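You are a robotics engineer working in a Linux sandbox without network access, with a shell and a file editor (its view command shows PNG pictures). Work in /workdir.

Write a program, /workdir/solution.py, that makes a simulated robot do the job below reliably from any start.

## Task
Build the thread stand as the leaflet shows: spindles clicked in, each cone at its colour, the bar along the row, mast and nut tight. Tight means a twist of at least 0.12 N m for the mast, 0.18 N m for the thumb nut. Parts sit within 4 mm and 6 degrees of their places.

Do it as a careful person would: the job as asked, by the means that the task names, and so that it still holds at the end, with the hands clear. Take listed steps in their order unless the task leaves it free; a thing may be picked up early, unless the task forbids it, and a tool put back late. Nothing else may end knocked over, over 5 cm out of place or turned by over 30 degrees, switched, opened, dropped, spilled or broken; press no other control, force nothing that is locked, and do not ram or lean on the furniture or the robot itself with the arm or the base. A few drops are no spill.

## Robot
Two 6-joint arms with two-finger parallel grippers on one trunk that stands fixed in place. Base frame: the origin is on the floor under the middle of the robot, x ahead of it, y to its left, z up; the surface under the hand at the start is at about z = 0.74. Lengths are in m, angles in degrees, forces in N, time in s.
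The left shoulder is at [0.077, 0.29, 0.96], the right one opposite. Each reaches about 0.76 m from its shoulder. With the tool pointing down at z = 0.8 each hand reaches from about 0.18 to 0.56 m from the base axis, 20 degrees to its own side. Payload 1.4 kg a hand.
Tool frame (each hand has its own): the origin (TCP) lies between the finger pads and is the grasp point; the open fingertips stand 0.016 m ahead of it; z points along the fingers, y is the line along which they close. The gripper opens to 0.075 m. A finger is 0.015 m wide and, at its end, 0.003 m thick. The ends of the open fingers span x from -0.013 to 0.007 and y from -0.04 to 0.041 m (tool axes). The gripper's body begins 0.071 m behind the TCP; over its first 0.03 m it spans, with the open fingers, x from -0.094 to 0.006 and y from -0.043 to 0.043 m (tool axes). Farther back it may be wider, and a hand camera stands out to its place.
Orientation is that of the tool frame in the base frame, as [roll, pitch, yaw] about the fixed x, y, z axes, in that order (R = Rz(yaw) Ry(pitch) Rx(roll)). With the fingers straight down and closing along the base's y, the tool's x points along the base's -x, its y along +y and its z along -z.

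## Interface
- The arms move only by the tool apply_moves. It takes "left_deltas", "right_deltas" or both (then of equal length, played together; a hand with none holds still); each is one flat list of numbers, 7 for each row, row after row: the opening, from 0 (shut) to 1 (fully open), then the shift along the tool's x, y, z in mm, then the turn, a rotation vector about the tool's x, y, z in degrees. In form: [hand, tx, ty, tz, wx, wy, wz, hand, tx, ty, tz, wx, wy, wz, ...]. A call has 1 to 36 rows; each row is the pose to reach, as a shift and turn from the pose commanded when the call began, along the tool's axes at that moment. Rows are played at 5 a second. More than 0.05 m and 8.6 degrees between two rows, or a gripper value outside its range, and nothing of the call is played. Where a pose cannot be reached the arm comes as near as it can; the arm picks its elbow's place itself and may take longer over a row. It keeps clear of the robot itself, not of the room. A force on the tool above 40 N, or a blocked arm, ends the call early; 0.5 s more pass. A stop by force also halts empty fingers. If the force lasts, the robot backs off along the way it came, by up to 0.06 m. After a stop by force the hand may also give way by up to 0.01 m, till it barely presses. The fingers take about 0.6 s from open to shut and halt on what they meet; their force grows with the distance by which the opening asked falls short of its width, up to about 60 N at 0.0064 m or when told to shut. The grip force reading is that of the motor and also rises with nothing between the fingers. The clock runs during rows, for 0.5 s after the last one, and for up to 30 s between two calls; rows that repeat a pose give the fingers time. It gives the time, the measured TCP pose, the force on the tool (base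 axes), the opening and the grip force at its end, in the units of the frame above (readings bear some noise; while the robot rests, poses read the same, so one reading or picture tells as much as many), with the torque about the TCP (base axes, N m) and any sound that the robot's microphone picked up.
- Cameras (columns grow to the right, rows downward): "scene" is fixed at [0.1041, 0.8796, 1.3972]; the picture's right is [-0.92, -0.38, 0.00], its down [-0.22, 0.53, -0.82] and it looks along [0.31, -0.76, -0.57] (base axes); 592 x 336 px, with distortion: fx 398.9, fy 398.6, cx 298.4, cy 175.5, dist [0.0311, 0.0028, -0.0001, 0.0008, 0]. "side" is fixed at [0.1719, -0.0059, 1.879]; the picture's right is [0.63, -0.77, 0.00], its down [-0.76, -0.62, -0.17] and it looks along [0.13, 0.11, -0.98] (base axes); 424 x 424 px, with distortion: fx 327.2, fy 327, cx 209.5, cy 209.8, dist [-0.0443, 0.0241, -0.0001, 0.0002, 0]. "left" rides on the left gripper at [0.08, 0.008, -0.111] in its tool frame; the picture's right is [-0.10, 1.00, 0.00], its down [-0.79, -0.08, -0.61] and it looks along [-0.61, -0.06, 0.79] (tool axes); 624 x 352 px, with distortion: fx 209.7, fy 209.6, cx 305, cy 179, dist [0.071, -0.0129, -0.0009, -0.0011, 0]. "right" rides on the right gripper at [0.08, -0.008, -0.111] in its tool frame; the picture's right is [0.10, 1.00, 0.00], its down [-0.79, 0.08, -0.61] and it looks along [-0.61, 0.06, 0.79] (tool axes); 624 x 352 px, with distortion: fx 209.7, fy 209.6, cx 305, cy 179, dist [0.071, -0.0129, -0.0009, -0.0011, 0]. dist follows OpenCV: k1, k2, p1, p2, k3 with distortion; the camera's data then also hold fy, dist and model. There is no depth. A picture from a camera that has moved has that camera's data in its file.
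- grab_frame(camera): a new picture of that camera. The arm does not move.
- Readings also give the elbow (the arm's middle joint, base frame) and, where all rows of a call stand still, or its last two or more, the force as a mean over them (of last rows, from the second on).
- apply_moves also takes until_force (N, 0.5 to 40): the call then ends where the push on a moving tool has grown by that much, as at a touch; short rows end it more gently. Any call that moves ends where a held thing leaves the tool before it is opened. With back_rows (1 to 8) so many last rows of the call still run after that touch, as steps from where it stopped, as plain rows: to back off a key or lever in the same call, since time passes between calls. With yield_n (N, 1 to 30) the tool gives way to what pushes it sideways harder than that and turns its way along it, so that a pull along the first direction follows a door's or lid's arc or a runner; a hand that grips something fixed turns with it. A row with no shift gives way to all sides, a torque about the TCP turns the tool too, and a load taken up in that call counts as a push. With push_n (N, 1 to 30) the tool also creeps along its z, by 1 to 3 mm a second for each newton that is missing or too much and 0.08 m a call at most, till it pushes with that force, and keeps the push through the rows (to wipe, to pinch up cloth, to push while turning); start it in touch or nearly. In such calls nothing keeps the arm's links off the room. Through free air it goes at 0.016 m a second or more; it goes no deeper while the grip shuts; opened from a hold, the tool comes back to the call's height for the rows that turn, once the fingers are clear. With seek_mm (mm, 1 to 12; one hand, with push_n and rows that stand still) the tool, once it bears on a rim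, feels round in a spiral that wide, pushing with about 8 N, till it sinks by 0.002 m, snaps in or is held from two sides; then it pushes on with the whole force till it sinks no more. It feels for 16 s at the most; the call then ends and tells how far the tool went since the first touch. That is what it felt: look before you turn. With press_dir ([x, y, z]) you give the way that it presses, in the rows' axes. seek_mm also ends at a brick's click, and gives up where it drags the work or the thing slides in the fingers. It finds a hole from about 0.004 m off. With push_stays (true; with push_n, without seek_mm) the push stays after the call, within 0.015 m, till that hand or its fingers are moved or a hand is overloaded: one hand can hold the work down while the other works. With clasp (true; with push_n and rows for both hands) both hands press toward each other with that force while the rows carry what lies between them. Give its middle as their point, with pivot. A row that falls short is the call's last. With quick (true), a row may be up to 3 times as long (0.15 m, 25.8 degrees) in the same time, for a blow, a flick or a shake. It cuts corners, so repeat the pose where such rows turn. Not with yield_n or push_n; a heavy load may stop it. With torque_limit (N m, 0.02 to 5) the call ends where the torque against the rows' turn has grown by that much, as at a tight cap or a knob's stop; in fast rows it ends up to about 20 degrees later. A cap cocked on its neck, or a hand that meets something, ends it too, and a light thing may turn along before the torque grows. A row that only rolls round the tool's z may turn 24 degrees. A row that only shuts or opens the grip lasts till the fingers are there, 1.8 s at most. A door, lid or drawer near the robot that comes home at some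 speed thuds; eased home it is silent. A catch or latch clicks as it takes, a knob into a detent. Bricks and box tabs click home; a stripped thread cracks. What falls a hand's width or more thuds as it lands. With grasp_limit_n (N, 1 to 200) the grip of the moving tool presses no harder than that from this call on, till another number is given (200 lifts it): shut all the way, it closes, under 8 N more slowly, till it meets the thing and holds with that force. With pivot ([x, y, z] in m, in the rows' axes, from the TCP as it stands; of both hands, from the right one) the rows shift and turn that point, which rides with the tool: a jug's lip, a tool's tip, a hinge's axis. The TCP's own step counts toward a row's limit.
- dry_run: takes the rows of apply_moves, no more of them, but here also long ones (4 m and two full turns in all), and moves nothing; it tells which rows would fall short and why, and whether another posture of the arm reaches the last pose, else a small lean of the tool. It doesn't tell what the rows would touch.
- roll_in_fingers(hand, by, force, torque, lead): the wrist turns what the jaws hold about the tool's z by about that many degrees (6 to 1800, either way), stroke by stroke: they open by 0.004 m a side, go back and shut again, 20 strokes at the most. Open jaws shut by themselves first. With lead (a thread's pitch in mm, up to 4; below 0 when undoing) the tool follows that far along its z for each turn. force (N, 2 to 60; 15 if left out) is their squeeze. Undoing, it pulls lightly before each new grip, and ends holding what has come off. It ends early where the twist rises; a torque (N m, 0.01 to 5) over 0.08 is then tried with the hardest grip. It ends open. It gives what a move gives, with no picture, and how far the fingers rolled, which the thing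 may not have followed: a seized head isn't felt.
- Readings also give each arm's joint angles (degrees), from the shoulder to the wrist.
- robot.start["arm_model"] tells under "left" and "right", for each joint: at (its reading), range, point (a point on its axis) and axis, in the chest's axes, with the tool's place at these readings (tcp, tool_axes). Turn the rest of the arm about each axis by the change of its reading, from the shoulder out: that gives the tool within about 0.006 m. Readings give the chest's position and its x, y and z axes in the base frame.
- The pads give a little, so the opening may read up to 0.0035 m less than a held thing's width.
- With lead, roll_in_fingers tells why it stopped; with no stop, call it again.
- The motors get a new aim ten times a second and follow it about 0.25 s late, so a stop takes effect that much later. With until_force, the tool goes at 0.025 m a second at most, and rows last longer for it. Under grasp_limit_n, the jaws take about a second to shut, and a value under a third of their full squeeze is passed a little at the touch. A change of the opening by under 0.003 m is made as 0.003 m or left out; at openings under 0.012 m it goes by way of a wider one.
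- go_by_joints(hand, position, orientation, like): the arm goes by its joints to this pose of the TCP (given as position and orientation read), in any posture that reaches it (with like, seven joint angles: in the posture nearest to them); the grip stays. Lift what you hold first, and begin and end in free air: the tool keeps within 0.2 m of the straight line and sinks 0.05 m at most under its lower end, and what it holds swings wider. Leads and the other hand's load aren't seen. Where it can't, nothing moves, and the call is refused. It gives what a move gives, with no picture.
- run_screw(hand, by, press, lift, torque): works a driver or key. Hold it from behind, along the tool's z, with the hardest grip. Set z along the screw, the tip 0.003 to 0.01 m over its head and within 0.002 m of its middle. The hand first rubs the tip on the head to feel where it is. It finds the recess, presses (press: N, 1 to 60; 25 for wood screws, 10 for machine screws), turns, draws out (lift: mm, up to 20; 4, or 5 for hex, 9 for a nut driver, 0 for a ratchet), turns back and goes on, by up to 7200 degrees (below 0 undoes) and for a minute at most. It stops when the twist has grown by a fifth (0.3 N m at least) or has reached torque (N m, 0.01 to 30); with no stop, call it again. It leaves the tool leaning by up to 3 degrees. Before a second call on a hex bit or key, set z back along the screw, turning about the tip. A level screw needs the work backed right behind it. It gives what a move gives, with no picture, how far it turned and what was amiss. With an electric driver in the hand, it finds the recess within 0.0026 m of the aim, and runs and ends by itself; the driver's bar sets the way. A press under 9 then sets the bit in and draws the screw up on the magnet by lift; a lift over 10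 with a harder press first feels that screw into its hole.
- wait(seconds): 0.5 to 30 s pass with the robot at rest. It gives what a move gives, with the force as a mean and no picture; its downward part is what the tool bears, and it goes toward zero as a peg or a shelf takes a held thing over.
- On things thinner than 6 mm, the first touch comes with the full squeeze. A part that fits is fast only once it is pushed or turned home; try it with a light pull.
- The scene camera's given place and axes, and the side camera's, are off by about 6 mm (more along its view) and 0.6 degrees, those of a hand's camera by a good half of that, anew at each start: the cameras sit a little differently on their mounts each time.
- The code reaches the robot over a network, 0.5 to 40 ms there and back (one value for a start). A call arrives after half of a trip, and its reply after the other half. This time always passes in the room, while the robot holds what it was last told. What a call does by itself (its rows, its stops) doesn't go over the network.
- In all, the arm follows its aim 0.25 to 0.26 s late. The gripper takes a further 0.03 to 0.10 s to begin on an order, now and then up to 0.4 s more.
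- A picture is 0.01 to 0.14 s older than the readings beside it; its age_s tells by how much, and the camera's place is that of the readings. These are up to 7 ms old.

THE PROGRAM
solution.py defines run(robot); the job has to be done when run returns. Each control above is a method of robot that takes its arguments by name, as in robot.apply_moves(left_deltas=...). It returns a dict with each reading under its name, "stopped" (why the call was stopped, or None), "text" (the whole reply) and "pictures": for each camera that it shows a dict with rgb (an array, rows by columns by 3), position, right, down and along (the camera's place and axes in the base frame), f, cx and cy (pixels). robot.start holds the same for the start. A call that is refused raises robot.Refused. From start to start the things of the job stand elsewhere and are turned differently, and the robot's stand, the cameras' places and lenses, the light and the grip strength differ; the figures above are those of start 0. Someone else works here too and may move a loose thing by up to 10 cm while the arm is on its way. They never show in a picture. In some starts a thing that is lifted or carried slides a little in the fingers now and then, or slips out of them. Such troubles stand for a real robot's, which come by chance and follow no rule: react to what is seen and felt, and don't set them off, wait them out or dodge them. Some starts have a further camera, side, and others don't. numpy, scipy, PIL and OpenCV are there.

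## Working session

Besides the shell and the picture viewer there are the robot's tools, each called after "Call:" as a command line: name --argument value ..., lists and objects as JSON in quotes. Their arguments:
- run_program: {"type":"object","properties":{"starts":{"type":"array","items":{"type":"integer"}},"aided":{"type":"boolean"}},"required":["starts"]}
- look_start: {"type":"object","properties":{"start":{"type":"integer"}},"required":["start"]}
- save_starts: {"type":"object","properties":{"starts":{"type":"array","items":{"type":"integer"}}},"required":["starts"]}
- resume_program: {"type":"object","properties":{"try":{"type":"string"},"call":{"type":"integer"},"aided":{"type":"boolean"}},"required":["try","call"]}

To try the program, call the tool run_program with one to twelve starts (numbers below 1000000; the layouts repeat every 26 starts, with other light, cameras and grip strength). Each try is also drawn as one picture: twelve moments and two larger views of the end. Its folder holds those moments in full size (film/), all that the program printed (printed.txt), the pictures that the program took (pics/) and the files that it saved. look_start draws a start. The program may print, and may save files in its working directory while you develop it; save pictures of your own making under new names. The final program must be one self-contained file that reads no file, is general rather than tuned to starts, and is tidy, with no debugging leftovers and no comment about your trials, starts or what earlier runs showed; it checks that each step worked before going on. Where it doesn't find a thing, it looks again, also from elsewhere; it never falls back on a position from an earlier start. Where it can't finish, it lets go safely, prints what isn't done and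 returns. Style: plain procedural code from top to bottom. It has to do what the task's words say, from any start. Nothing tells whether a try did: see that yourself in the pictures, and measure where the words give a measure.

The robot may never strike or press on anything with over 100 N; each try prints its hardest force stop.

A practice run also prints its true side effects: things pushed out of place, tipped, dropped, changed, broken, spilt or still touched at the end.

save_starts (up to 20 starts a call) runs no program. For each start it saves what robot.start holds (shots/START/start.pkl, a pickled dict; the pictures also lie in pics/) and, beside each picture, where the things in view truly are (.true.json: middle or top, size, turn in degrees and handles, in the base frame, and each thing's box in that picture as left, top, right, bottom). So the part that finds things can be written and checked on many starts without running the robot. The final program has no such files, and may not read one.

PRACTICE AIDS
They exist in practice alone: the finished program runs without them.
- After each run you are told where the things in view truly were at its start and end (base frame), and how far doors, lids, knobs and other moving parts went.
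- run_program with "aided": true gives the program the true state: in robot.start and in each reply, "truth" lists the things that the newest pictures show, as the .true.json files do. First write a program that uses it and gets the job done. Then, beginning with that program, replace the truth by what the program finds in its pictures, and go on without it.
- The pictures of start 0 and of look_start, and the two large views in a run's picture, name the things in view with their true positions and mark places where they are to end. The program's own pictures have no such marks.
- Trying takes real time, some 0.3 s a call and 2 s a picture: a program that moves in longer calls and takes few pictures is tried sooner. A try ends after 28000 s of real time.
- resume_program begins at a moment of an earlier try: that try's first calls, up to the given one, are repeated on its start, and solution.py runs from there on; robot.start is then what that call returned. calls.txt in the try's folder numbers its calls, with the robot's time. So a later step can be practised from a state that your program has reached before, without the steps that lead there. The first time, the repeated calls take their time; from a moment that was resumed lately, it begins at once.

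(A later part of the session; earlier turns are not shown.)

```bash
cd /workdir; cat src/h_plan.py
```

```text
# ---------------------------------------------------------------- choosing arm, grip and heading


def handling(tip, width, hover, approach, rim, seat, release, dip, proof, pitches, force=200):
    return SimpleNamespace(tip=tip * MM, width=width * MM, hover=hover * MM, approach=approach * MM, rim=rim * MM,
                           seat=seat * MM, release=release * MM, dip=dip * MM, proof=proof * MM, force=force,
                           opening=min(WIDEST, (width + 20) * MM), pitches=np.arange(pitches[0], pitches[1] + 1, 5) * DEG)


# Height of the fingertips on the part and its width there; how far above the part and above its rim the hand starts
# to look; heights of its foot over the table at the rim, on its seat and where it may be let go; how far it is dipped
# past the rim, and how far it has to go to count as entered; the fingers' pitches.
PARTS = {'mast': handling(190, 21, 50, 30, 29.5, 17.5, 17.5, 7.5, 3.8, (5, 60)),
         'spindle': handling(69, 7, 70, 40, 29.5, 17, 17, 9, 4.5, (5, 60)),
         'dish': handling(6.5, 20, 90, 40, 114, 33.5, 70, 15, 10, (-25, 60)),
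         'adapter': handling(14, 33, 90, 40, 113.5, 48, 85, 15, 10, (-25, 60)),
         'cone': handling(75, 54, 70, 50, 91, 35.5, 37, 12, 6, (-20, 60), force=15),
         'bar': handling(2.5, 18, 80, 22, 247, 228.5, 228.5, 12, 7, (10, 45)),
         'nut': handling(6, 24, 90, 25, 247, 236.5, 239, 7, 2.6, (-25, 60))}
# Where along its axis a toppled part can be gripped, its width there, and how much lower the fingertips go.
HOLDS = {'mast': [(198, 21, 8)] + [(at, 11, 7) for at in (125, 95, 155, 65, 35)],
         'spindle': [(at, 7, 5.5) for at in (44, 76, 32, 88, 58)],
         'adapter': [(17, 33, 7), (10, 34, 7), (17, 33, 3)],
         'cone': [(62, 55, 7), (78, 53, 7), (42, 57, 7)],
         'nut': [(9, 24, 4.5)]}
TOPPLED_PITCHES = np.array([-35, -30, -25, -20, -10, 0, 10, 20, 30, 40]) * DEG
RODS = ('mast', 'spindle')
THREADED = ('mast', 'nut')
PAD = np.array([-1.5, 0, 9]) * MM
TURNS = np.arange(-110, 111, 10) * DEG
NO_WAY = 50.0


def stand_for(pitch, lean, tip):
    """An upright part's foot and axes in the tool's axes, with the fingertips at a height on it."""
    R = turn([-lean, 0, 0]) @ facing(0, pitch)
    height = tip - (FINGER_EDGE[1:3] * [1, 0, 1] @ R[2]).min()
    return -R.T @ [-R[0] @ PAD, (height - 4 * MM) * np.tan(lean), height], R.T


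def upright_grip(kind, arm, pitch, lean=0.0, draw=0.0, higher=0.0):
    """A way to take a standing part; hold is its foot and axes in the tool's axes."""
    data = PARTS[kind]
    hold = stand_for(pitch, lean, data.tip + higher - 17 * MM * abs(lean))
    return SimpleNamespace(arm=arm, pitch=pitch, lean=lean, draw=draw, tilt=0, at=data.tip + higher, width=data.width,
                           stand=hold, hold=hold, opening=data.opening + 1.2 * abs(draw),
                           cost=(pitch / (25 * DEG) - 1) ** 2 + abs(draw) / (8 * MM) + higher / (4 * MM))


def toppled_grip(arm, pitch, tilt, at, width, wrap, lean=0.0, twist=0.0, draw=0.0):
    """A way to take a part whose top is tilted ahead, or behind; stand is as if it stood under the gripped point.

    The hand may lean aside, and turn the part or draw it over as the fingers shut.
    """
    foot, axes = stand_for(pitch, 0.0, at - wrap)
    point, tilted, slanted = foot + at * axes[:, 2], axes @ posed(0, tilt), axes @ turn([lean, 0, 0]) @ posed(twist, 0)
    return SimpleNamespace(arm=arm, pitch=pitch, lean=lean, draw=draw, tilt=tilt, at=at, width=width,
                           stand=(point - at * slanted[:, 2], slanted), hold=(point - at * tilted[:, 2], tilted),
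                           opening=min(WIDEST, width + (12 if draw else 16) * MM + width * abs(twist) / 2),
                           cost=(abs(lean) + abs(twist)) / (8 * DEG) + 1.5 * bool(draw) + abs(draw) / (3 * MM))


def fits_in_hand(kind, grip):
    """Whether the shut fingers and the hand touch a part only where they grip it."""
    own = hand_beads(grip.width)
    gaps = gaps_to(make_thing(kind, *grip.hold), own[:, :3], own[:, 3])
    return gaps.min() > -2 * MM and gaps[-len(HAND_BEADS):].min() > 4 * MM


def grips(part):
    """The ways to take a standing part. To stay off the robot's body, the hand may lean aside and draw the bar over as it shuts."""
    slants = [(0, 0)] + [(13 * DEG * side, draw * MM * side) for side in (1, -1) for draw in (7, 14)] * (part.kind == 'bar')
    return [upright_grip(part.kind, arm, pitch, *slant) for arm in world.arms for pitch in PARTS[part.kind].pitches for slant in slants]


def hold_of(part):
    (p, R, _), (p_tool, R_tool, _) = frame(part), frame(part.parent)
    return R_tool.T @ (p - p_tool), R_tool.T @ R


def is_held(part):
    return hasattr(part.parent, 'stance')


def tool_for(hold, foot, yaw, offset=np.zeros(3), slant=np.eye(3)):
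    """The tool pose that has a held part with this heading at an offset from a foot; both count in slanted axes."""
    heading = slant @ posed(np.ravel(yaw), 0).reshape(np.shape(yaw) + (3, 3))
    R = heading @ hold[1].T
    return foot + apply(heading, offset) - R @ hold[0], R


def way_in(grip, rise):
    """The offset from which the hand comes down on a part."""
    return np.multiply.outer(rise, [np.tan(max(-grip.pitch, 0)), np.tan(grip.lean), 1]) + [0, grip.draw, 0]


def gripping(part, grip, yaw, rise):
    """The tool pose on the way to a part; it slants with a part that leans or is offered by the other hand."""
    p, R, _ = frame(part)
    slant = R if is_held(part) or (part.parent is None and 0.7 <= part.R[2, 2] < 0.997) else np.eye(3)
    return tool_for(grip.stand, p + (R[:, 2] - slant[:, 2]) * grip.at, yaw, way_in(grip, rise), slant)


def share_hidden(arm, q, target):
    """For each posture, how much of a small patch round a target is hidden from the hand's camera."""
    p, R = tool_pose(arm, q)
    poses = [(thing, *frame(thing)[:2]) for thing in world.things if thing.kind in PARTS and thing is not arm.load]
    blockers = [pose for pose in poses if 0.02 < np.hypot(*(pose[1] - target)[:2]) < 0.2 and not has_toppled(pose[0])]
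    patch = target + np.array([(7, 0, 0), (-7, 0, 0), (0, 7, 0), (0, -7, 0)]) * MM
    return np.mean([hidden(p + R @ arm.camera.place, point, blockers + [(world.ledge, *frame(world.ledge)[:2])]) for point in patch], 0)


def way_costs(arm, poses, width, ignore=(), watched=None):
    """For each row of tool poses, how awkward it is to move the hand through them.

    watched is a point that the camera should see. After setbacks, chance has a say too.
    """
    q, ok = solve(arm, *poses)
    room = np.minimum(q - arm.low, arm.high - q).min((1, 2))
    ok = (ok & wrist_is_safe(q)).all(1) & (room > 2 * DEG)
    costs = np.full(len(ok), np.inf)
    if not ok.any():
        return costs
    q, postures = q[ok], q[ok].reshape(-1, 6)
    gaps = clearance(arm, postures, width, ignore=ignore, mind_other=False).reshape(len(q), -1).min(1)
    costs[ok] = np.where(gaps < (1 if arm.load else 2.5) * MM, np.inf, 5 * np.clip(1 - gaps / 0.016, 0, 1) ** 2 + (5 * DEG / room[ok]) ** 2
                         + (np.abs(q[..., 4] - 90 * DEG).max(1) / (70 * DEG)) ** 2
                         + (np.abs(q[..., 5]).max(1) / (130 * DEG)) ** 2 + (25 * DEG / q[..., 2].min(1)) ** 2)
    if watched is not None and np.isfinite(costs).any():
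        costs[ok] += 5 * share_hidden(arm, postures, watched).reshape(len(q), -1).mean(1)
    return costs + np.clip(world.setbacks - 1, 0, 2) * (world.random.uniform() + world.random.uniform(size=len(costs)))


def column_costs(arm, hold, foot, yaws, heights, width, **minding):
    """For each heading, how awkward it is to move a held part through these heights over a foot."""
    return way_costs(arm, tool_for(hold, foot, yaws[:, None], above(heights)), width, **minding)


def headings(arm, kind, foot, row):
    """The headings that an upright part may be handled with; the bar is gripped along its row."""
    return yaw_of(frame(row)[1]) + np.array([0, np.pi]) if kind == 'bar' else bearing(arm, foot) + TURNS


def best(costs, yaws):
    return costs.min(), yaws[costs.argmin()]


def room_for(part, feet, axes):
    """How far a part would be from all other things in each of these poses."""
    spheres = beads_at(LOAD_BEADS[part.kind], feet, axes)
    return np.min([gaps_to(thing, *spheres).min(-1) for thing in world.things if thing is not part], 0)


def picking(part, grip, spot=None):
    """The cost and the heading of the best way to take a part with this grip, where it is or at another spot."""
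    grip = upright_grip(part.kind, grip.arm, grip.pitch) if spot and grip.lean else grip
    (foot, axes, _), rises = frame(spot or part), [5 * MM * bool(grip.tilt), 0.025, 0.05, PARTS[part.kind].hover]
    yaws = np.array([yaw_of(axes) + np.pi * (grip.tilt < 0)]) if lies(spot or part) else headings(grip.arm, part.kind, foot, spot or part)
    costs = way_costs(grip.arm, gripping(spot or part, grip, yaws[:, None], rises), grip.opening + 4 * MM * (not grip.tilt),
                      [part] + things_of('rest') * (part.kind == 'bar' and not spot),
                      foot + axes[:, 2] * grip.at * (1 if grip.tilt else 0.6))
    if not grip.tilt and way_in(grip, rises)[:, :2].any() and np.isfinite(costs).any():
        for offset in way_in(grip, rises[2:]):
            costs[room_for(part, foot + posed(yaws, 0) @ offset, axes) < 3 * MM] = np.inf
    return best(costs, yaws)


def on_base(seat, height):
    p, R, _ = frame(world.base)
    return p + R @ (seat + height * UP)


def clockwise_runs(costs):
    """For each heading, over how many further headings the hand can turn clockwise."""
    runs = np.zeros(len(costs), int)
    for k in range(1, len(costs)):
        runs[k] = runs[k - 1] + 1 if np.isfinite(costs[k] + costs[k - 1]) else 0
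    return runs


def placing(arm, kind, hold, seat):
    """The cost and the heading of the best way to bring a held part down to its seat."""
    data, foot = PARTS[kind], on_base(seat, 0)
    yaws = headings(arm, kind, foot, world.base)
    heights = np.linspace(data.release, data.rim + data.approach, 5)
    costs = column_costs(arm, hold, foot, yaws, heights, data.width + 16 * MM, watched=foot + data.rim * UP)
    if kind in THREADED:
        runs = clockwise_runs(column_costs(arm, hold, foot, yaws, [data.rim - 8 * MM, data.rim + 0.02], data.opening))
        costs += np.where(runs >= 6, 0.3 * np.clip(10 - runs, 0, 4), np.inf)
    elif data.release > data.seat:
        costs += np.isinf(column_costs(arm, hold, foot, yaws, [data.seat + 5 * MM], data.width + 16 * MM))
    return best(costs, yaws)


def suits_seat(kind, grip):
    """Whether a grip holds a part high enough, and enough from above, to put it on its seat."""
    return grip.at > PARTS[kind].tip - 0.015 and grip.hold[1][2, 2] < (-0.46 if kind in RODS else -0.3) and grip.tilt >= 0


def picking_costs(part, spot=None):
    return np.array([picking(part, grip, spot)[0] + grip.cost for grip in grips(part)])


def placing_costs(part, seat):
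    return np.array([np.inf if grip.lean else placing(grip.arm, part.kind, grip.hold, seat)[0] for grip in grips(part)])


def stack_at(seat):
    return [thing for thing in world.things if thing.parent is world.base and abs(thing.place[0] - seat[0]) < 0.01]


def open_seats(kind):
    return [seat for seat in ([MIDDLE] if kind in ('mast', 'bar', 'nut') else SEATS)
            if all(thing.kind != kind for thing in stack_at(seat))]


def belongs(part, seat):
    return part.colour is None or SEATS[COLOURS.index(part.colour), 0] == seat[0]


def best_seat(part, arm, hold):
    """The cost and the seat to which a part in this hold is most easily brought."""
    return min(((min(placing(arm, part.kind, hold, seat)[0], NO_WAY), seat) for seat in open_seats(part.kind) if belongs(part, seat)),
               key=lambda option: option[0])


def free_spots(part, tilt):
    """Places on the table with room for a part at this tilt, the middle ones first."""
    turns = np.arange(0, 360, 30) if tilt % 180 else [0, 45, 90, 135] if part.kind == 'bar' else [0]
    spots = [centred(part, np.array([x, y, 0]), posed(yaw * DEG, tilt * DEG), TABLE)
             for y in np.arange(-0.4, 0.46, 0.05) for x in np.arange(0.24, 0.6, 0.04) for yaw in turns]
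    feet, axes = np.array([spot.place for spot in spots]), np.array([spot.R for spot in spots])
    centres, radii = beads_at(LOAD_BEADS[part.kind], feet, axes)
    ok = (room_for(part, feet, axes) > (0.015 if tilt else 0.03)) & ((inside_table(centres) - radii).min(1) > 0.025)
    return [spots[k] for k in np.argsort(np.linalg.norm(centres.mean(1)[:, :2] - [0.38, 0], axis=1)) if ok[k]]


def plan_relay(part, taking, bringing):
    """The grip and the free spot by which a part gets to where it can be taken to its seat."""
    options = []
    for spot in free_spots(part, 0)[:40] * int(taking.min() < NO_WAY):
        standing = picking_costs(part, spot)
        cost = (taking + standing).min() + (standing + bringing).min()
        if cost < NO_WAY:
            options.append((cost, grips(part)[(taking + standing).argmin()], spot))
        if len(options) == 6:
            break
    return min(options, key=lambda option: option[0])[1:] if options else None


def second_grips(kind, giver, hold, width):
    """The grips and headings with which the other hand has room to take a part from this hold, each with that room."""
    yaws, options = np.arange(0, 360, 15) * DEG, []
    p, R = tool_for(hold, np.zeros(3), 0.0)
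    shut, backing = beads_at(hand_beads(width), p, R), beads_at(hand_beads(width + 14 * MM), p - np.outer([0, 0.015, 0.03], R[:, 2]), R)
    for pitch in np.arange(5, 51, 15) * DEG:
        for higher in (0, 0.008, 0.016)[:1 if kind in THREADED else 3]:
            grip = upright_grip(kind, other_arm(giver), pitch, higher=higher)
            coming = beads_at(hand_beads(grip.opening), *tool_for(grip.hold, np.zeros(3), yaws[:, None], above([0, 0.015, 0.03])))
            holding = beads_at(hand_beads(grip.width), *tool_for(grip.hold, np.zeros(3), yaws[:, None]))
            gaps = np.minimum(gaps_between(*coming, *shut).min(1), gaps_between(*holding, *backing).min(1))
            options += [(grip, yaw, gap) for yaw, gap in zip(yaws, gaps) if gap > 3 * MM]
    return options


def plan_meeting(part, giver, hold, width):
    """Draws poses in which the hands may meet to pass a part on: the cost, the giver's posture, the grip and its heading."""
    taker, draw, side, count = other_arm(giver), world.random.uniform, np.sign(giver.point[0, 1]), 3000
    options = second_grips(part.kind, giver, hold, width)
    if not options:
        return np.inf, None, None, None
    picks = [options[k] for k in world.random.integers(len(options), size=count)]
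    p = draw([0.28, -0.12, 0.92], [0.5, 0.12, 1.18], (count, 3))
    R = facing(-side * draw(0, 130, count) * DEG, draw(0, 95, count) * DEG) @ turn(above(draw(-130, 130, count) * DEG))
    feet, axes = p + R @ hold[0], R @ hold[1]
    ways = [tool_for(grip.hold, foot, np.array([yaw]), above([0, 0.06]), slant) for (grip, yaw, _), foot, slant in zip(picks, feet, axes)]
    places, turns = (np.array(values) for values in zip(*ways))
    costs = way_costs(taker, (places, turns), WIDEST, [part])
    costs += [grip.cost / 2 + 15 * MM / gap for grip, _, gap in picks]
    near = np.argsort(costs)[:min(400, np.isfinite(costs).sum())]
    costs = costs[near] + way_costs(giver, (p[near, None] - R[near, None, :, 2] * [[0], [0.06]], R[near, None]), WIDEST, [part])
    costs[room_for(part, feet[near], axes[near]) < 0.03] = np.inf
    for k in np.argsort(costs)[:np.isfinite(costs).sum()]:
        (grip, yaw, _), posture = picks[near[k]], solve(giver, p[near[k]], R[near[k]])[0]
        spheres, (others, radii) = arm_beads(giver, posture[None], width), arm_beads(taker, solve(taker, *ways[near[k]])[0], WIDEST)
        if gaps_between(*spheres, others[:, -19:], radii[-19:]).min() > 0.03:
            return costs[k], posture, grip, yaw
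    return np.inf, None, None, None


def onward_cost(part, grip):
    """How awkward it is to get a toppled part from this grip to its seat, directly or by way of the other hand."""
    taker, gaps = other_arm(grip.arm), [gap for _, _, gap in second_grips(part.kind, grip.arm, grip.hold, grip.width)]
    passing = 4 + 12 * MM / np.median(gaps) + 20 / len(gaps) if gaps else NO_WAY
    passing += min(best_seat(part, taker, upright_grip(part.kind, taker, 25 * DEG).hold)[0], 8)
    return min(passing, best_seat(part, grip.arm, grip.hold)[0]) if suits_seat(part.kind, grip) else passing


def plan_rescue(part):
    """The best grip for a toppled part, if there is any; slanted grips are drawn at random as long as no good one is found."""
    tilts = np.array([1, -1]) * leaning_of(part.R)[1] if lies(part) else [np.pi]
    choices = [(arm, pitch, tilt, *np.array(hold) * MM) for hold in HOLDS.get(part.kind, []) for arm in world.arms
               for pitch in TOPPLED_PITCHES for tilt in tilts]
    choices = [choice for choice in choices if fits_in_hand(part.kind, toppled_grip(*choice))]
    plans, onward = [(np.inf, None)], {}
    for count in range(3000 * bool(choices)):
        k, slant = count % len(choices), world.random.uniform(-1, 1, 3) * (world.random.random(3) < 0.6) * (count >= len(choices))
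        grip = toppled_grip(*choices[k], *slant * [32 * DEG, 22 * DEG, 3.5 * MM] * [lies(part), lies(part), 1])
        cost = picking(part, grip)[0] + grip.cost + abs(grip.at - part.pivot[2]) / 0.04
        if np.isfinite(cost):
            onward[k] = onward.get(k) or onward_cost(part, grip)
            plans.append((cost + onward[k], grip))
        if k == len(choices) - 1 and min(cost for cost, _ in plans) < 8 + count / 300:
            break
    say('plan rescue', part.kind, len(plans), 'of', count, ['%.1f' % c for c in sorted(c for c, _ in plans)[:3]])  # DEV
    return min(plans, key=lambda plan: plan[0])[1]


def plan_next(kind):
    """Which part to take next, with which grip, for which seat, and where to set it down on the way, if need be."""
    dev_snapshot('plan', kind)  # DEV
    parts, seats = [part for part in things_of(kind) if not is_placed(part)], open_seats(kind)
    for part in [part for part in parts if has_toppled(part)]:
        grip = plan_rescue(part)
        if grip:
            return part, grip, best_seat(part, grip.arm, grip.hold)[1], None
    parts = [part for part in parts if not has_toppled(part)]
    if not parts:
        raise Setback(f'no {kind} can be taken')
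    taking, bringing = [picking_costs(part) for part in parts], [placing_costs(parts[0], seat) for seat in seats]
    costs = np.array([[min((a + b).min(), NO_WAY) if belongs(part, seat) else 10 * NO_WAY
                       for seat, b in zip(seats, bringing)] for part, a in zip(parts, taking)])
    for i, j in sorted(zip(*linear_sum_assignment(costs)), key=lambda pair: (abs(seats[pair[1]][0]), costs[pair])):
        say('plan', kind, place_of(parts[i]) * 1000, seats[j][0], 'cost %.1f' % costs[i, j])  # DEV
        if costs[i, j] < NO_WAY:
            return parts[i], grips(parts[i])[(taking[i] + bringing[j]).argmin()], seats[j], None
        if belongs(parts[i], seats[j]):
            relay = plan_relay(parts[i], taking[i], bringing[j])
            if relay:
                return parts[i], relay[0], seats[j], relay[1]
    raise Setback(f'no {kind} can be brought to its seat')


def plan_bar_ahead(bar):
    """The grip and the spot to which to move the bar now, if the cones would leave no room to take it later."""
    taking, bringing = picking_costs(bar), placing_costs(bar, MIDDLE)
    present = world.things
    world.things = present + [make_thing('cone', seat + PARTS['cone'].seat * UP, parent=world.base) for seat in SEATS]
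    relay = plan_relay(bar, taking, bringing) if (picking_costs(bar) + bringing).min() > 7 else None
    world.things = present
    return relay
```

```bash
cd /workdir; sed -n 1,330p src/i_steps.py
```

```text
# ---------------------------------------------------------------- taking and setting down

# Doubts about a pose, along and about the thing's own axes.
STANDING = np.array([8 * MM, 8 * MM, 3 * MM, 0.4 * DEG, 0.4 * DEG, 3 * DEG])
SEATED = np.array([0.4 * MM, 0.4 * MM, 0.7 * MM, 0.35 * DEG, 0.35 * DEG, 2 * DEG])
SETTLING = np.array([0.7 * MM, 0.7 * MM, 4 * MM, 1.5 * DEG, 1.5 * DEG, 4 * DEG])
HELD = np.array([2 * MM, 0.4 * MM, 1.3 * MM, 0.6 * DEG, 2 * DEG, 0.7 * DEG])


def doubt_of(thing):
    """The doubt about a thing's pose; it grows where the thing has been seen to have given way."""
    if thing.parent is None:
        return FALLEN if lies(thing) else STANDING
    if is_held(thing):
        return np.hypot(HELD, thing.slack * [1, 0, 1, 0, 1, 0] / 1.5)
    return SEATED if thing.home or thing.kind in RODS else np.hypot(SETTLING, thing.slack * [0, 0, 1, 1, 1, 0] / 1.5)


def measure(arm, views, things, reach=9):
    """Fits things to pictures, with the arm as it stood for the last one; returns the support for the last thing."""
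    stance = views[-1].stances[arm.name]
    newest = [view for view in views if view.stances[arm.name] is stance]
    sightings = [(view, [thing for thing in things if thing is not arm.load or view.stances[arm.name] is stance])
                 for view in views]
    free = [(thing.slack, doubt_of(thing)) for thing in things] + [(thing.bias, 0.3) for thing in things]
    free += [(view.stances[view.arm.name].play, PLAY * (1 if view.arm is arm else 5)) for view in views
             if view.stances[view.arm.name] is not stance]
    free += [(view.stances[other_arm(arm).name].play, 5 * PLAY) for view in views if things[-1] is other_arm(arm).load]
    found = fit(sightings, free, (reach, 4, 2.5, 1.5, 1.5))
    say('   borne', ' '.join('%s %s' % (t.kind, '/'.join('%.2f' % support(found, t, v) for v in newest)) for t in things))  # DEV
    first = things[0]
    if first.parent is None and (np.linalg.norm(first.slack[:3]) > 0.018 or things[1:] and best_support(found, first, newest) < 0.3):
        raise Setback(f'the {first.kind} is not where it was')
    return best_support(found, things[-1], newest)


def try_poses(part, views, entry, values):
    """Fits a part again with one entry of its slack started at each of these values, and keeps the likeliest pose."""
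    now, trials = part.slack.copy(), []
    for value in (now[entry], *values):
        part.slack[:], part.slack[entry] = now, value
        score = merit(fit([(view, [part]) for view in views], [(part.slack, doubt_of(part))], (3, 2, 1.5)))
        trials.append((score if trials else max(score, 0) + 1.5 * len(views), part.slack.copy()))
    part.slack[:] = max(trials, key=lambda trial: trial[0])[1]
    if np.abs(part.slack[entry] - now[entry]) > (3 * MM if entry < 3 else 3 * DEG): say('  POSE JUMPS', entry, now[:3] * 1000, now[3:] / DEG, part.slack[:3] * 1000, part.slack[3:] / DEG, np.array([t[0] for t in trials]))  # DEV


def follow_slide(part, views):
    try_poses(part, views, 2, np.arange(0, -29, -4) * MM)


def follow_swing(part, views):
    try_poses(part, views, 4, np.arange(-7, 8) * (2 if part.kind in RODS + ('bar',) else 7) * DEG)


def carriers_of(part):
    """What a part stands on, from the table up."""
    if part.parent is world.base:
        return [world.base] + [thing for thing in stack_at(part.place) if thing is not part]
    return [part.parent] if hasattr(part.parent, 'kind') else []


def sight(arm, part, views, least, reach=9):
    """Adds a picture to the views and locates a part in them; after several setbacks less of it has to show."""
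    views.append(look(arm))
    if measure(arm, views[-3:], carriers_of(part) + [part], reach) < least / (1 + (world.setbacks > 2)):
        raise Setback(f'the {part.kind} is not where it was')


def row_heading(kind, row, yaw):
    """A heading, turned into line with a row where the part has to lie along it."""
    return yaw + (yaw_of(frame(row)[1]) - yaw + np.pi / 2) % np.pi - np.pi / 2 if kind == 'bar' or lies(row) else yaw


def go_to(arm, place, R, opening=None):
    q, ok = solve(arm, place, R)
    if not ok:
        raise Setback(f'the place is beyond the reach of the {arm.name} arm')
    if not other_arm(arm).load:
        park(other_arm(arm))
    travel(arm, q, opening)


def reach_for(part, grip, yaw, hover):
    """Brings the open fingers round a part, correcting by sight on the way down; round a toppled one they may touch the ground."""
    arm, views, last = grip.arm, [], 0.01 * bool(grip.tilt)

    def goal(rise):
        return gripping(part, grip, row_heading(part.kind, part, yaw), rise)

    go_to(arm, *goal(hover), grip.opening)
    sight(arm, part, views, 0.35, 18)
    say('  at hover', (tool_pose(arm)[0] - goal(hover)[0]) * 1000)  # DEV
    (settle_at if last or is_held(part) else slide)(arm, *goal(0.03))
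    sight(arm, part, views, 0.2)
    say('  at 30', (tool_pose(arm)[0] - goal(0.03)[0]) * 1000)  # DEV
    for _ in range(3):
        settle_at(arm, *goal(last), step=4 * MM)
        sight(arm, part, views, 0)
        say('  at 0', (tool_pose(arm)[0] - goal(last)[0]) * 1000, root_of(part).slack[:3] * 1000)  # DEV
        if np.linalg.norm(tool_pose(arm)[0] - goal(last)[0]) < 1.8 * MM:
            break
    if last:
        slide(arm, *goal(0.0), step=2 * MM, free=False)
        say('  down', (tool_pose(arm)[0] - goal(0.0)[0]) * 1000, arm.wrench[:3])  # DEV
    return views


def has_hold(arm):
    return abs(arm.width + 0.7 * MM - arm.due) < 4 * MM


def grasp(part, grip):
    grip.arm.due = grip.width
    set_fingers(grip.arm, 0, PARTS[part.kind].force)
    if not has_hold(grip.arm):
        say('  width', grip.arm.width)  # DEV
        set_fingers(grip.arm, grip.opening)
        raise Setback(f'the fingers did not close on the {part.kind}')


def attach(part, grip):
    """From now on the part rides with the tool, lined up between the pads."""
    (p, R, _), (p_tool, R_tool, _) = frame(part), frame(grip.arm)
    across = np.array([0.0, 1.0, 0.0])
    axis = unit(R_tool.T @ R[:, 2] * (1 - across))
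    part.parent, part.R = grip.arm, np.array([np.cross(across, axis), across, axis]).T
    part.place = R_tool.T @ (p + R[:, 2] * grip.at - p_tool) * (1 - across) - axis * grip.at
    part.pivot, part.slack[:] = (grip.at + 5 * MM * (not grip.tilt)) * UP, 0
    grip.arm.load, part.grip, part.tries = part, grip, 0


def take_hold(part, grip):
    """Closes the fingers on a part; returns the heading with which they hold it."""
    yaw, carriers = picking(part, grip)[1], carriers_of(part)
    say('TAKE', part.kind, part.colour, grip.arm.name, 'tilt %d at %.0f pitch %.0f lean %.0f draw %.0f yaw %.0f' % (grip.tilt / DEG, grip.at * 1000, grip.pitch / DEG, grip.lean / DEG, grip.draw * 1000, yaw / DEG))  # DEV
    reach_for(part, grip, yaw, PARTS[part.kind].hover)
    grasp(part, grip)
    attach(part, grip)
    if carriers:
        level(carriers[0])
    world.heard.clear()
    return yaw


def measure_hold(part):
    """Finds out how a part sits in the fingers."""
    arm = part.parent
    views = [look(arm)]
    measure(arm, views, [part], 14)
    follow_slide(part, views)
    if part.grip.tilt:
        follow_swing(part, views)
    measure(arm, views, [part], 4)
    if not has_hold(arm):
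        raise Setback(f'the {part.kind} is not in the fingers')
    say('  held', arm.width, part.slack[:3] * 1000, part.slack[3:] / DEG)  # DEV


def take(part, grip):
    """Lifts a part clear of its surroundings."""
    part.origin = make_thing(part.kind, *frame(part)[:2]) if part.parent is None and abs(part.R[2, 2]) > 0.997 else None
    arm, yaw = grip.arm, take_hold(part, grip)
    p, R = tool_pose(arm)
    lift = way_in(grip, PARTS[part.kind].hover) - way_in(grip, 0.0)
    slide(arm, p + posed(yaw, 0) @ lift, R)
    if grip.tilt:
        rise(arm, 0.14 - lift[2])
    measure_hold(part)


def pass_on(part):
    """Passes a part that is held from its side or from below to the other hand, which takes it from its top."""
    giver = part.parent
    dev_snapshot('pass', part)  # DEV
    cost, posture, grip, yaw = plan_meeting(part, giver, hold_of(part), part.grip.width)
    if np.isinf(cost):
        raise Miss(f'the hands find no way to pass the {part.kind} on')
    say('PASS', part.kind, 'cost %.1f pitch %.0f at %.0f yaw %.0f' % (cost, grip.pitch / DEG, grip.at * 1000, yaw / DEG), posture / DEG)  # DEV
    park(grip.arm)
    travel(giver, posture)
    measure_hold(part)
    reach_for(part, grip, yaw, 0.06)
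    grasp(part, grip)
    set_fingers(giver, min(WIDEST, giver.due + 14 * MM))
    attach(part, grip)
    giver.load, part.origin = None, None
    draw_back(giver)
    park(giver)
    measure_hold(part)
    part.seat = best_seat(part, grip.arm, hold_of(part))[1]


def let_go(part, place, R, parent=None):
    """Opens the fingers, and notes where the part is expected to be."""
    arm = part.parent
    set_fingers(arm, min(WIDEST, arm.due + 14 * MM))
    put(part, place, R, parent)
    part.pivot, part.entered, arm.load = np.zeros(3), False, None


def rise(arm, height):
    """Lifts the hand straight up, as far as it reaches."""
    (p, R), heights = tool_pose(arm), np.linspace(0, height, 9)
    reached = np.cumprod(solve(arm, p + above(heights[1:]), R, arm.q)[1]).sum()
    if reached:
        slide(arm, p + heights[reached] * UP, R)


def draw_back(arm):
    p, R = tool_pose(arm)
    slide(arm, p - 0.06 * R[:, 2], R, step=4 * MM)


def spots_for(part, wanted):
    """Where a held part may be left: on the wanted spot, standing elsewhere if it can stand, or on its side."""
    if wanted:
        yield wanted
    for tilt in TILTS[part.kind]:
        yield from free_spots(part, tilt) if tilt == 0 or tilt > 45 else []


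def set_down(part, wanted):
    """Sets the held part down on a spot, or on another one if the hand has no room there, feeling for the ground."""
    arm, data = part.parent, PARTS[part.kind]

    def goal(rise):
        return tool_for(hold_of(part), spot.place + above(rise), yaw, slant=slant)

    for spot in spots_for(part, wanted):
        slant, yaws = np.eye(3), headings(arm, part.kind, spot.place, spot)
        if has_toppled(spot):
            slant, yaws = spot.R, np.arange(0, 360, 180 if lies(spot) else 15) * DEG
        yaw = yaws[:, None]
        cost, yaw = best(way_costs(arm, goal([5 * MM, 0.025, 0.05, data.hover]), arm.due + 16 * MM), yaws)
        if np.isfinite(cost):
            break
    else:
        part.tries, part.spot = 0, None
        raise Setback(f'there is no room to set the {part.kind} down')
    say('SET DOWN', part.kind, spot.place * 1000, spot.R[:, 2], 'yaw %.0f' % (yaw / DEG))  # DEV
    go_to(arm, *goal(data.hover))
    views = [look(arm)]
    follow_slide(part, views)
    follow_swing(part, views)
    settle_at(arm, *goal(0.018))
    slide(arm, *goal(-6 * MM), step=2 * MM, free=False)
    say('  down', (place_of(part) - spot.place) * 1000, arm.wrench)  # DEV
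    let_go(part, spot.place, spot.R if has_toppled(spot) else posed(yaw, 0))
    rise(arm, data.hover)


# ---------------------------------------------------------------- putting parts on their seats

GAP = 5 * MM
# Offsets along and across the heading that are tried till a part goes in.
SEARCH = np.array([(-0.3, 0), (-1.6, 0), (-0.3, 0), (1, 0), (-0.9, 1.3), (-0.9, -1.3), (-2.9, 0), (0.5, 1.3), (0.5, -1.3),
                   (2.3, 0)]) * MM
STEERING = [1, 3, 4]
TIGHT = {'mast': 0.12, 'nut': 0.18}


def on_axis(seat, height):
    """The point at a height over the table on the axis of a seat, or of the rod that stands in it."""
    if not stack_at(seat):
        return on_base(seat, height)
    rod = next(thing for thing in stack_at(seat) if thing.kind in RODS)
    p, R, _ = frame(rod)
    return p + R[:, 2] * (height - rod.place[2])


def post_watcher(part, seat):
    """Takes the other hand to where its camera sees the seat from the side; returns the arms that can look."""
    arm, rim = part.parent, on_axis(seat, PARTS[part.kind].rim)
    watcher = other_arm(arm)
    q, eyes = viewpoints(watcher, rim, [0.2, 0.25, 0.32, 0.4], [15, 28, 42], [-30, 0, 30], 0.03)
    sights = eyes - rim
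    worth = np.linalg.norm(np.cross(unit(sights), unit(place_of(arm.camera) - rim)), axis=1) ** 2 / np.linalg.norm(sights, axis=1)
    worth *= np.abs(np.cross(unit(sights), frame(part)[1][:, 0])[:, 2]) + 0.5
    blockers = [blocker for blocker in screens(watcher, stances_now())
                if not any(blocker[0] is thing for thing in [part] + stack_at(seat))]
    points = rim + above([0.002, 0.012, 0.024])
    clear = [k for k in np.argsort(-worth)[:80] if not hidden(points, eyes[k], blockers).any()]
    for k in clear[:3]:
        try:
            travel(watcher, q[k], WIDEST)
            say('  watcher', sights[k] * 1000, 'merit %.1f' % worth[k], len(q))  # DEV
            return [arm, watcher]
        except Setback as setback:
            print(f'a view is left out: {setback}')
    return [arm]


def observe(part, seat, lookers, earlier):
    """Measures the held part and its seat; returns where the rim is."""
    arm, things = part.parent, [world.base] + stack_at(seat) + [part]
    views = [look(looker) for looker in lookers]
    borne = measure(arm, earlier + views, things, 9 if earlier else 16)
    if not earlier:
        follow_slide(part, views)
    if not earlier or borne < 0.5:
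        follow_swing(part, views)
        borne = measure(arm, earlier + views, things, 4)
    if not has_hold(arm):
        raise Setback(f'the {part.kind} has left the fingers')
    if borne < 0.3:
        raise Miss(f'the {part.kind} is not made out in the fingers')
    earlier += views[:1] * (not earlier)
    return on_axis(seat, PARTS[part.kind].rim)


def steering(part, target):
    """Splits the way from the held part's foot to a target into turns of the shoulder and of two wrist joints.

    Also gives the way that the shoulder takes it for each metre that it rises, and how far aside from that each
    turn of the wrist takes it.
    """
    arm, foot = part.parent, place_of(part)
    _, _, axes, points = chain(arm, arm.q + arm.zero)
    motions = jacobian(foot - arm.shift, axes, points)[:3, STEERING]
    turns, slope = np.linalg.solve(motions, target - foot), motions[:, 0] / motions[2, 0]
    aside = (motions[:, 1:] - np.outer(slope, motions[2, 1:])) * turns[1:]
    return SimpleNamespace(turns=turns, slope=slope, gap=-turns[0] * motions[2, 0], asides=np.linalg.norm(aside, axis=0),
                           miss=np.linalg.norm(aside.sum(1)))


def steer(part, target, tolerance):
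    """Nudges the joints till, by their readings, the shoulder alone would lower the held part's foot to a target."""
```

```bash
cd /workdir; sed -n 331,604p src/i_steps.py; cat src/j_run.py
```

```text
    for count in range(12):
        course, change = steering(part, target), np.zeros(6)
        needed = [(1 - GAP / course.gap) * (not 2 * MM < course.gap < 9 * MM), *(course.asides > tolerance)]
        change[STEERING] = course.turns * needed
        if not change.any():
            break
        nudge(part.parent, change)
    say('  steered', count, course.asides * 1000, 'gap %.1f' % (course.gap * 1000), part.parent.knack[:, STEERING].ravel() / DEG)  # DEV


def line_up(part, seat, yaw, offset, lookers, earlier):
    """Steers the part's foot to just over the rim, so that the shoulder alone can lower it in; returns its target."""
    arm, tolerance = part.parent, (1.5 if part.kind == 'cone' else 0.5) * MM
    for count in range(7):
        target = observe(part, seat, lookers, earlier) + posed(yaw, 0)[:, :2] @ offset
        course, heading = steering(part, target), row_heading(part.kind, world.base, yaw)
        askew = turn_between(frame(part)[1], posed(heading, 0))[:3 if part.kind == 'bar' else 2]
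        say('  way', (target - place_of(part)) * 1000, 'miss %.2f' % (course.miss * 1000), 'askew', askew / DEG, 'hold', part.slack[:3] * 1000, part.slack[3:] / DEG)  # DEV
        if course.gap > 0.015 or course.miss > 5 * MM or (np.linalg.norm(askew) > 1.6 * DEG and count < 3):
            slide(arm, *tool_for(hold_of(part), target + 9 * MM * course.slope, heading), step=4 * MM)
        elif course.miss > tolerance * (1 + 0.25 * count) or not MM < course.gap < 0.01:
            steer(part, target, tolerance / 2)
        else:
            return target
    raise Miss(f'the {part.kind} cannot be lined up')


def dip(part, target, yaw):
    """Lowers the part past the rim by the shoulder alone, then straight down, with a light push where it sticks."""
    arm, course, change = part.parent, steering(part, target), np.zeros(6)
    change[1] = course.turns[0] * (1 + 2.5 * MM / course.gap)
    goal = tool_pose(arm)[0][2] - course.gap - PARTS[part.kind].dip
    glide(arm, arm.q + np.linspace(0, 1, 6)[1:, None] * change, free=False)
    for pushes_left in (2, 1, 0):
        p, R = tool_pose(arm)
        say('    dip', (place_of(part) - target) * 1000, arm.wrench[:3])  # DEV
        slide(arm, p + (goal - p[2]) * UP, R, step=1.5 * MM, free=False)
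        if not pushes_left or tool_pose(arm)[0][2] - goal < 1.5 * MM:
            break
        say('    stuck', (place_of(part) - target) * 1000, arm.wrench[:3])  # DEV
        play(arm, [at_ease(arm, arm.q) + yield_under(arm, arm.q, posed(yaw, 0) @ [-2, 0, -6])] * 4)


def insert(part, seat):
    """Brings the held part to its seat and gets it started there."""
    arm, data, earlier = part.parent, PARTS[part.kind], []
    level(world.base)
    cost, yaw = placing(arm, part.kind, hold_of(part), seat)
    say('ASSEMBLE', part.kind, seat[0], 'yaw %.0f cost %.1f' % (yaw / DEG, cost))  # DEV
    if np.isinf(cost):
        part.tries = np.inf
        raise Miss(f'the {part.kind} cannot be brought to its seat in this hold')
    go_to(arm, *tool_for(hold_of(part), on_axis(seat, data.rim + data.approach), yaw))
    lookers = post_watcher(part, seat)
    for _ in SEARCH:
        offset, part.dips = SEARCH[part.dips % len(SEARCH)], part.dips + 1
        target, leaning = line_up(part, seat, yaw, offset, lookers, earlier), part.slack[4]
        dip(part, target, yaw)
        way = observe(part, seat, lookers, earlier) - place_of(part)
        say('  DIPPED', part.kind, offset * 1000, way * 1000, arm.wrench[:3])  # DEV
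        if way[2] > data.proof and np.hypot(*way[:2]) < (8 if part.kind == 'cone' else 3.5) * MM:
            part.entered, part.yaw = True, row_heading(part.kind, world.base, yaw)
            return
        rise(arm, max(way[2], 0) + 9 * MM)
        if abs(part.slack[4] - leaning) > 8 * DEG and part.kind not in RODS:
            part.tries = np.inf
            raise Miss(f'the {part.kind} has turned in the fingers')
    raise Miss(f'the {part.kind} does not go in')


def height_of(part):
    return place_of(part)[2] - place_of(world.base)[2]


def lower(part, seat, height):
    """Lowers the part along its seat's axis in short stages, till it is at a height or is held up."""
    arm, now = part.parent, height_of(part)
    for stage in np.linspace(now, height, int(abs(now - height) / 0.025) + 2)[1:]:
        slide(arm, *tool_for(hold_of(part), on_axis(seat, stage), part.yaw), step=3 * MM, free=False)
        say('  lowered to %.1f' % (stage * 1000), (place_of(part) - on_axis(seat, stage)) * 1000, arm.wrench[:3])  # DEV
        if height_of(part) - stage > 5 * MM:
            break


def lowest_release(part, seat):
    """How far down the hand has room to take a part that slides along a spindle."""
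    arm, data = part.parent, PARTS[part.kind]
    heights = np.linspace(data.release, data.seat, 8)
    q, ok = solve(arm, *tool_for(hold_of(part), on_axis(seat, 0) + above(heights), part.yaw))
    ok &= clearance(arm, q, data.width + 16 * MM) > 3 * MM
    return heights[max(np.cumprod(ok).sum() - 1, 0)]


def press_in(arm):
    """Pushes a spindle down harder and harder till it clicks, or till the robot stops the push."""
    q = arm.q
    for force in (14, 21, 27, 32, 37, 42):
        if world.heard:
            break
        try:
            play(arm, [at_ease(arm, q) + yield_under(arm, q, -force * UP)] * 4)
        except Setback:
            break
        say('  press', force, arm.wrench, world.heard)  # DEV
    glide(arm, np.linspace(arm.q, q, 4)[1:], free=False)
    return bool(world.heard)


def withstands_pull(arm):
    """Pulls lightly at the held part and feels whether it stays where it is."""
    q, (p, R) = arm.q, tool_pose(arm)
    slide(arm, p + 10 * MM * UP, R, step=2 * MM, free=False)
    firm = tool_pose(arm)[0][2] - p[2] < 5 * MM
    say('  pull', (tool_pose(arm)[0] - p) * 1000, arm.wrench[:3])  # DEV
    if firm:
        glide(arm, np.linspace(arm.q, q, 4)[1:], free=False)
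    return firm


def swing(arm, hold, foot, last, **how):
    """Takes the hand round a part's axis to another heading."""
    first = last + (yaw_of(tool_pose(arm)[1] @ hold[1]) - last + np.pi) % (2 * np.pi) - np.pi
    follow(arm, *tool_for(hold, foot, np.linspace(first, last, int(abs(last - first) / (6 * DEG)) + 2)[1:]), **how)


def start_thread(part, seat):
    """Turns the held part clockwise under a light push, as far as the hand has room."""
    arm, hold, foot = part.parent, hold_of(part), on_axis(seat, height_of(part))
    yaws = part.yaw - np.arange(12) * 10 * DEG
    costs = column_costs(arm, hold, foot, yaws, [0, 0.025], PARTS[part.kind].opening)
    part.yaw = yaws[np.cumprod(np.isfinite(costs[1:])).sum()]
    swing(arm, hold, foot, part.yaw, force=-3 * UP, free=False)
    play(arm, [at_ease(arm, arm.q)])
    say('  first stroke %.0f' % ((yaws[0] - part.yaw) / DEG), (place_of(part) - foot) * 1000, arm.wrench)  # DEV


def fasten(part, seat):
    """Takes an entered part as far as it goes in this grip; returns whether it may be let go."""
    arm, data = part.parent, PARTS[part.kind]
    park(other_arm(arm))
    if part.kind in THREADED:
        start_thread(part, seat)
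        return withstands_pull(arm)
    if part.kind == 'spindle':
        lower(part, seat, data.seat + 1.5 * MM)
        return press_in(arm) or withstands_pull(arm)
    release = lowest_release(part, seat)
    lower(part, seat, release - 1.5 * MM)
    return height_of(part) < max(release + 5 * MM, data.rim - 0.03)


def withdraw(part, seat):
    """Leaves the part on its seat and lifts the hand clear."""
    arm, data = part.parent, PARTS[part.kind]
    clear = data.rim + data.approach - height_of(part)
    height = (data.seat + height_of(part)) / 2 if part.kind in THREADED else data.seat
    let_go(part, on_base(seat, height), frame(world.base)[1], world.base)
    part.fast = part.kind not in THREADED
    rise(arm, clear)


def find_on_seat(part, views):
    """Locates a part on the axis of its seat, also where it has stuck higher up; returns whether it is seen there."""
    arm, data, things = views[-1].arm, PARTS[part.kind], carriers_of(part) + [part]
    part.place[2], part.slack[:] = data.seat, 0
    borne = measure(arm, views, things, 12)
    if not borne > 0.4:
        part.slack[:] = 0
        try_poses(part, views, 2, np.arange(0, data.rim - data.seat, 6 * MM))
        borne = measure(arm, views, things, 4)
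    level(world.base)
    say('  SEATED', part.kind, part.slack[:3] * 1000, part.slack[3:] / DEG, 'borne %.2f' % borne, [t.slack[5] / DEG for t in things if t.kind == 'bar'])  # DEV
    return borne > 0.4


def check_seated(arm, part):
    """Looks how a part sits on its seat, if need be from elsewhere; a part that isn't there counts as lost."""
    pose = None
    for looker in (None, arm, other_arm(arm)):
        views = look_closely(looker, on_base(part.seat, PARTS[part.kind].seat), 2) if looker else [look(arm)]
        if views and find_on_seat(part, views):
            pose = part.slack.copy()
            if np.hypot(*pose[:2]) < 3 * MM and abs(pose[2]) < 4 * MM and np.abs(pose[3:]).max() < 5 * DEG:
                part.home, part.slack[:] = part.fast, 0
                return
    if pose is None:
        forget(part)
    else:
        part.slack[:] = pose


def confirm(arm, part):
    check_seated(arm, part)
    if not part.home:
        raise Setback(f'the {part.kind} does not sit on its seat')


def assemble(part, seat):
    """Brings the held part to its seat and leaves it there."""
    arm = part.parent
    if not part.entered:
        insert(part, seat)
    if not fasten(part, seat):
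        part.entered = False
        rise(arm, PARTS[part.kind].rim + 0.02 - height_of(part))
        raise Miss(f'the {part.kind} has not taken hold')
    withdraw(part, seat)
    if part.fast:
        confirm(arm, part)


def seat_again(part):
    """Takes hold of a part that is on its seat but not home, and takes it the rest of the way."""
    costs = picking_costs(part)
    if np.isinf(costs.min()):
        raise Setback(f'there is no room to take the {part.kind} again')
    part.yaw, part.entered = take_hold(part, grips(part)[costs.argmin()]), True
    assemble(part, part.seat)


def plan_strokes(part):
    """The grip, and the first and last heading, of the longest easy strokes round a threaded part."""
    options = []
    for grip in grips(part):
        yaws = bearing(grip.arm, place_of(part)) + TURNS
        costs = column_costs(grip.arm, grip.hold, on_base(MIDDLE, PARTS[part.kind].seat), yaws,
                             [0.001, 0.02, 0.045], grip.opening, ignore=[part])
        options += [(costs[first - span:first + 1].max() + grip.cost / 2 - 0.3 * span, grip, yaws[first], yaws[first - span])
                    for span in range(4, 15) for first in range(span, len(yaws))]
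    cost, *plan = min(options, key=lambda option: option[0])
    if np.isinf(cost):
        raise Setback(f'there is no room to turn the {part.kind}')
    return plan


def upright_foot(part, grip):
    """Where a part's foot would be if it stood upright under the point that is gripped."""
    p, R, _ = frame(part)
    return p + (R[:, 2] - UP) * grip.at


def stroke(part, grip, last):
    """Grips a threaded part and turns it to a heading; returns the twist with which it then resists, nan if the grip slips."""
    arm = grip.arm
    grasp(part, grip)
    try:
        swing(arm, grip.hold, upright_foot(part, grip), last, free=False)
    except Setback as setback:
        if 'left the tool' not in str(setback):
            raise
    twist = arm.wrench[5] if has_hold(arm) else np.nan
    say('  stroke', arm.wrench, arm.width, 'z %.1f' % (part.slack[2] * 1000), world.heard)  # DEV
    set_fingers(arm, PARTS[part.kind].width + 16 * MM)
    return twist


def tighten(part):
    """Screws a part down stroke by stroke, with short ones at the end, till it has resisted twice, or once beyond doubt."""
    level(world.base)
    grip, first, last = plan_strokes(part)
    arm = grip.arm
    say('TIGHTEN', part.kind, arm.name, 'pitch %.0f from %.0f to %.0f' % (grip.pitch / DEG, first / DEG, last / DEG))  # DEV
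    views, resisted, twist = reach_for(part, grip, first, 0.04), 0, 0
    for _ in range(int(10 * 2 * np.pi / (first - last))):
        twist = stroke(part, grip, last if twist < 0.13 else first - 20 * DEG)
        resisted += int(twist > TIGHT[part.kind] + 0.06) + int(twist > TIGHT[part.kind] + 0.17)
        if resisted >= 2:
            part.fast = True
            rise(arm, 0.035)
            return confirm(arm, part)
        swing(arm, grip.hold, upright_foot(part, grip), first)
        sight(arm, part, views, 0.2)
        settle_at(arm, *tool_for(grip.hold, upright_foot(part, grip), first), tolerance=1.8 * MM)
    raise Setback(f'the {part.kind} does not get tight')


# ---------------------------------------------------------------- the job

ORDER = ['mast', 'spindle', 'dish', 'adapter', 'cone', 'bar', 'nut']
PATIENCE = 9
MOST_STEPS = 90


def held_part():
    return world.arms[0].load or world.arms[1].load


def unfinished():
    """The parts that are on their seats, but not known to be home."""
    return [thing for thing in world.things if is_placed(thing) and not thing.home]


def note_loss(part):
    """A part has left the fingers; over its seat, it may have fallen onto it."""
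    over_seat = np.hypot(*(place_of(part) - on_base(part.seat, 0))[:2]) < 0.015
    world.lost = SimpleNamespace(kind=part.kind, arm=part.parent, place=place_of(part))
    part.parent.load, part.pivot, part.entered, part.fast = None, np.zeros(3), False, part.kind not in RODS + THREADED
    put(part, on_base(part.seat, PARTS[part.kind].seat), frame(world.base)[1], world.base)
    if not over_seat:
        forget(part)


def back_off(arm):
    """Frees a hand after a setback and lifts it clear; a part that is still in the fingers stays there."""
    part = arm.load
    if part and not has_hold(arm):
        note_loss(part)
    if arm.load and arm.load.entered:
        return
    if not arm.load and arm.opening == 0:
        set_fingers(arm, min(WIDEST, max(arm.width, arm.due) + 16 * MM))
    if other_arm(arm).load and np.linalg.norm(place_of(arm) - middle_of(other_arm(arm).load)) < 0.14:
        draw_back(arm)
    for _ in range(7):
        if clearance(arm, arm.q[None], arm.width, arm.load, mind_other=False)[0] < 0.016:
            rise(arm, 0.02)


def recover(setback):
    """Frees the hands and, unless the held part is just to be tried again, finds out how things stand now."""
    for arm in world.arms:
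        back_off(arm)
    part = held_part()
    if world.calibrated and not (part and (part.entered or isinstance(setback, Miss))):
        views, earlier = look_round(1), [thing for thing in world.things if thing.parent is None]
        take_stock(views)
        for part in unfinished():
            check_seated(world.arms[0], part)
            if not any(thing is part for thing in world.things):
                take_stock(views)
        seek_fallen(views, earlier)


def advance(kind):
    """Does the next thing that the parts of a kind need."""
    dev_snapshot('advance', kind)  # DEV
    part = held_part()
    if not part and unfinished():
        part = unfinished()[0]
        return tighten(part) if part.kind in THREADED else seat_again(part)
    if not part:
        bar = things_of('bar') if kind == 'cone' and len(open_seats(kind)) == 4 else []
        relay = plan_bar_ahead(bar[0]) if bar else None
        part, grip, seat, spot = (bar[0], relay[0], MIDDLE, relay[1]) if relay else plan_next(kind)
        part.seat, part.spot = seat, spot
        take(part, grip)
    part.tries += 1
    if part.spot or (part.tries > (4 if part.kind in RODS or part.grip.tilt else 2) and not part.entered):
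        set_down(part, part.spot or part.origin)
    elif part.grip.tilt and not part.entered and (part.tries > 2 or not suits_seat(part.kind, part.grip)
                                                  or np.isinf(placing(part.parent, part.kind, hold_of(part), part.seat)[0])):
        pass_on(part)
    else:
        assemble(part, part.seat)


def undone():
    return [kind for kind in ORDER if open_seats(kind) or not all(thing.home for thing in things_of(kind))]


def stand_clear():
    """Lets go of what is still held, where it is safe, and takes both hands away."""
    part = held_part()
    if part and part.entered:
        withdraw(part, part.seat)
    elif part:
        set_down(part, part.origin)
    for arm in world.arms:
        park(arm)


def set_up(robot):
    world.robot, world.heard, world.random = robot, [], np.random.default_rng(0)
    world.arms = make_arm('left'), make_arm('right')
    world.trunk, world.ledge, world.base = make_thing('trunk', [0, 0, TABLE]), make_thing('ledge', [0, 0, TABLE]), None
    world.things, world.calibrated, world.setbacks, world.lost = [], False, 0, None
    for arm in world.arms:
        mount_camera(arm)


def run(robot):
    set_up(robot)
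    dev_resume(robot)  # DEV
    setback = None
    for _ in range(MOST_STEPS):
        if not undone() or world.setbacks >= PATIENCE:
            break
        finished = sum(thing.home for thing in world.things)
        try:
            if setback:
                recover(setback)
            setback = None
            if not world.calibrated:
                first_survey(min(world.setbacks, 1))
            if undone():
                advance(undone()[0])
        except (Setback, robot.Refused) as trouble:
            print(f'setback: {trouble}')
            setback, world.setbacks = trouble, world.setbacks + 1
            if world.setbacks > DEV.patience: return  # DEV
        if sum(thing.home for thing in world.things) > finished:
            world.setbacks = int(bool(setback))
    for _ in range(3):
        try:
            for arm in world.arms * bool(setback):
                back_off(arm)
            stand_clear()
            break
        except (Setback, robot.Refused) as trouble:
            print(f'clearing the hands: {trouble}')
            setback = trouble
    print('not done: ' + ', '.join(undone()) if undone() else 'the thread stand is built')
```

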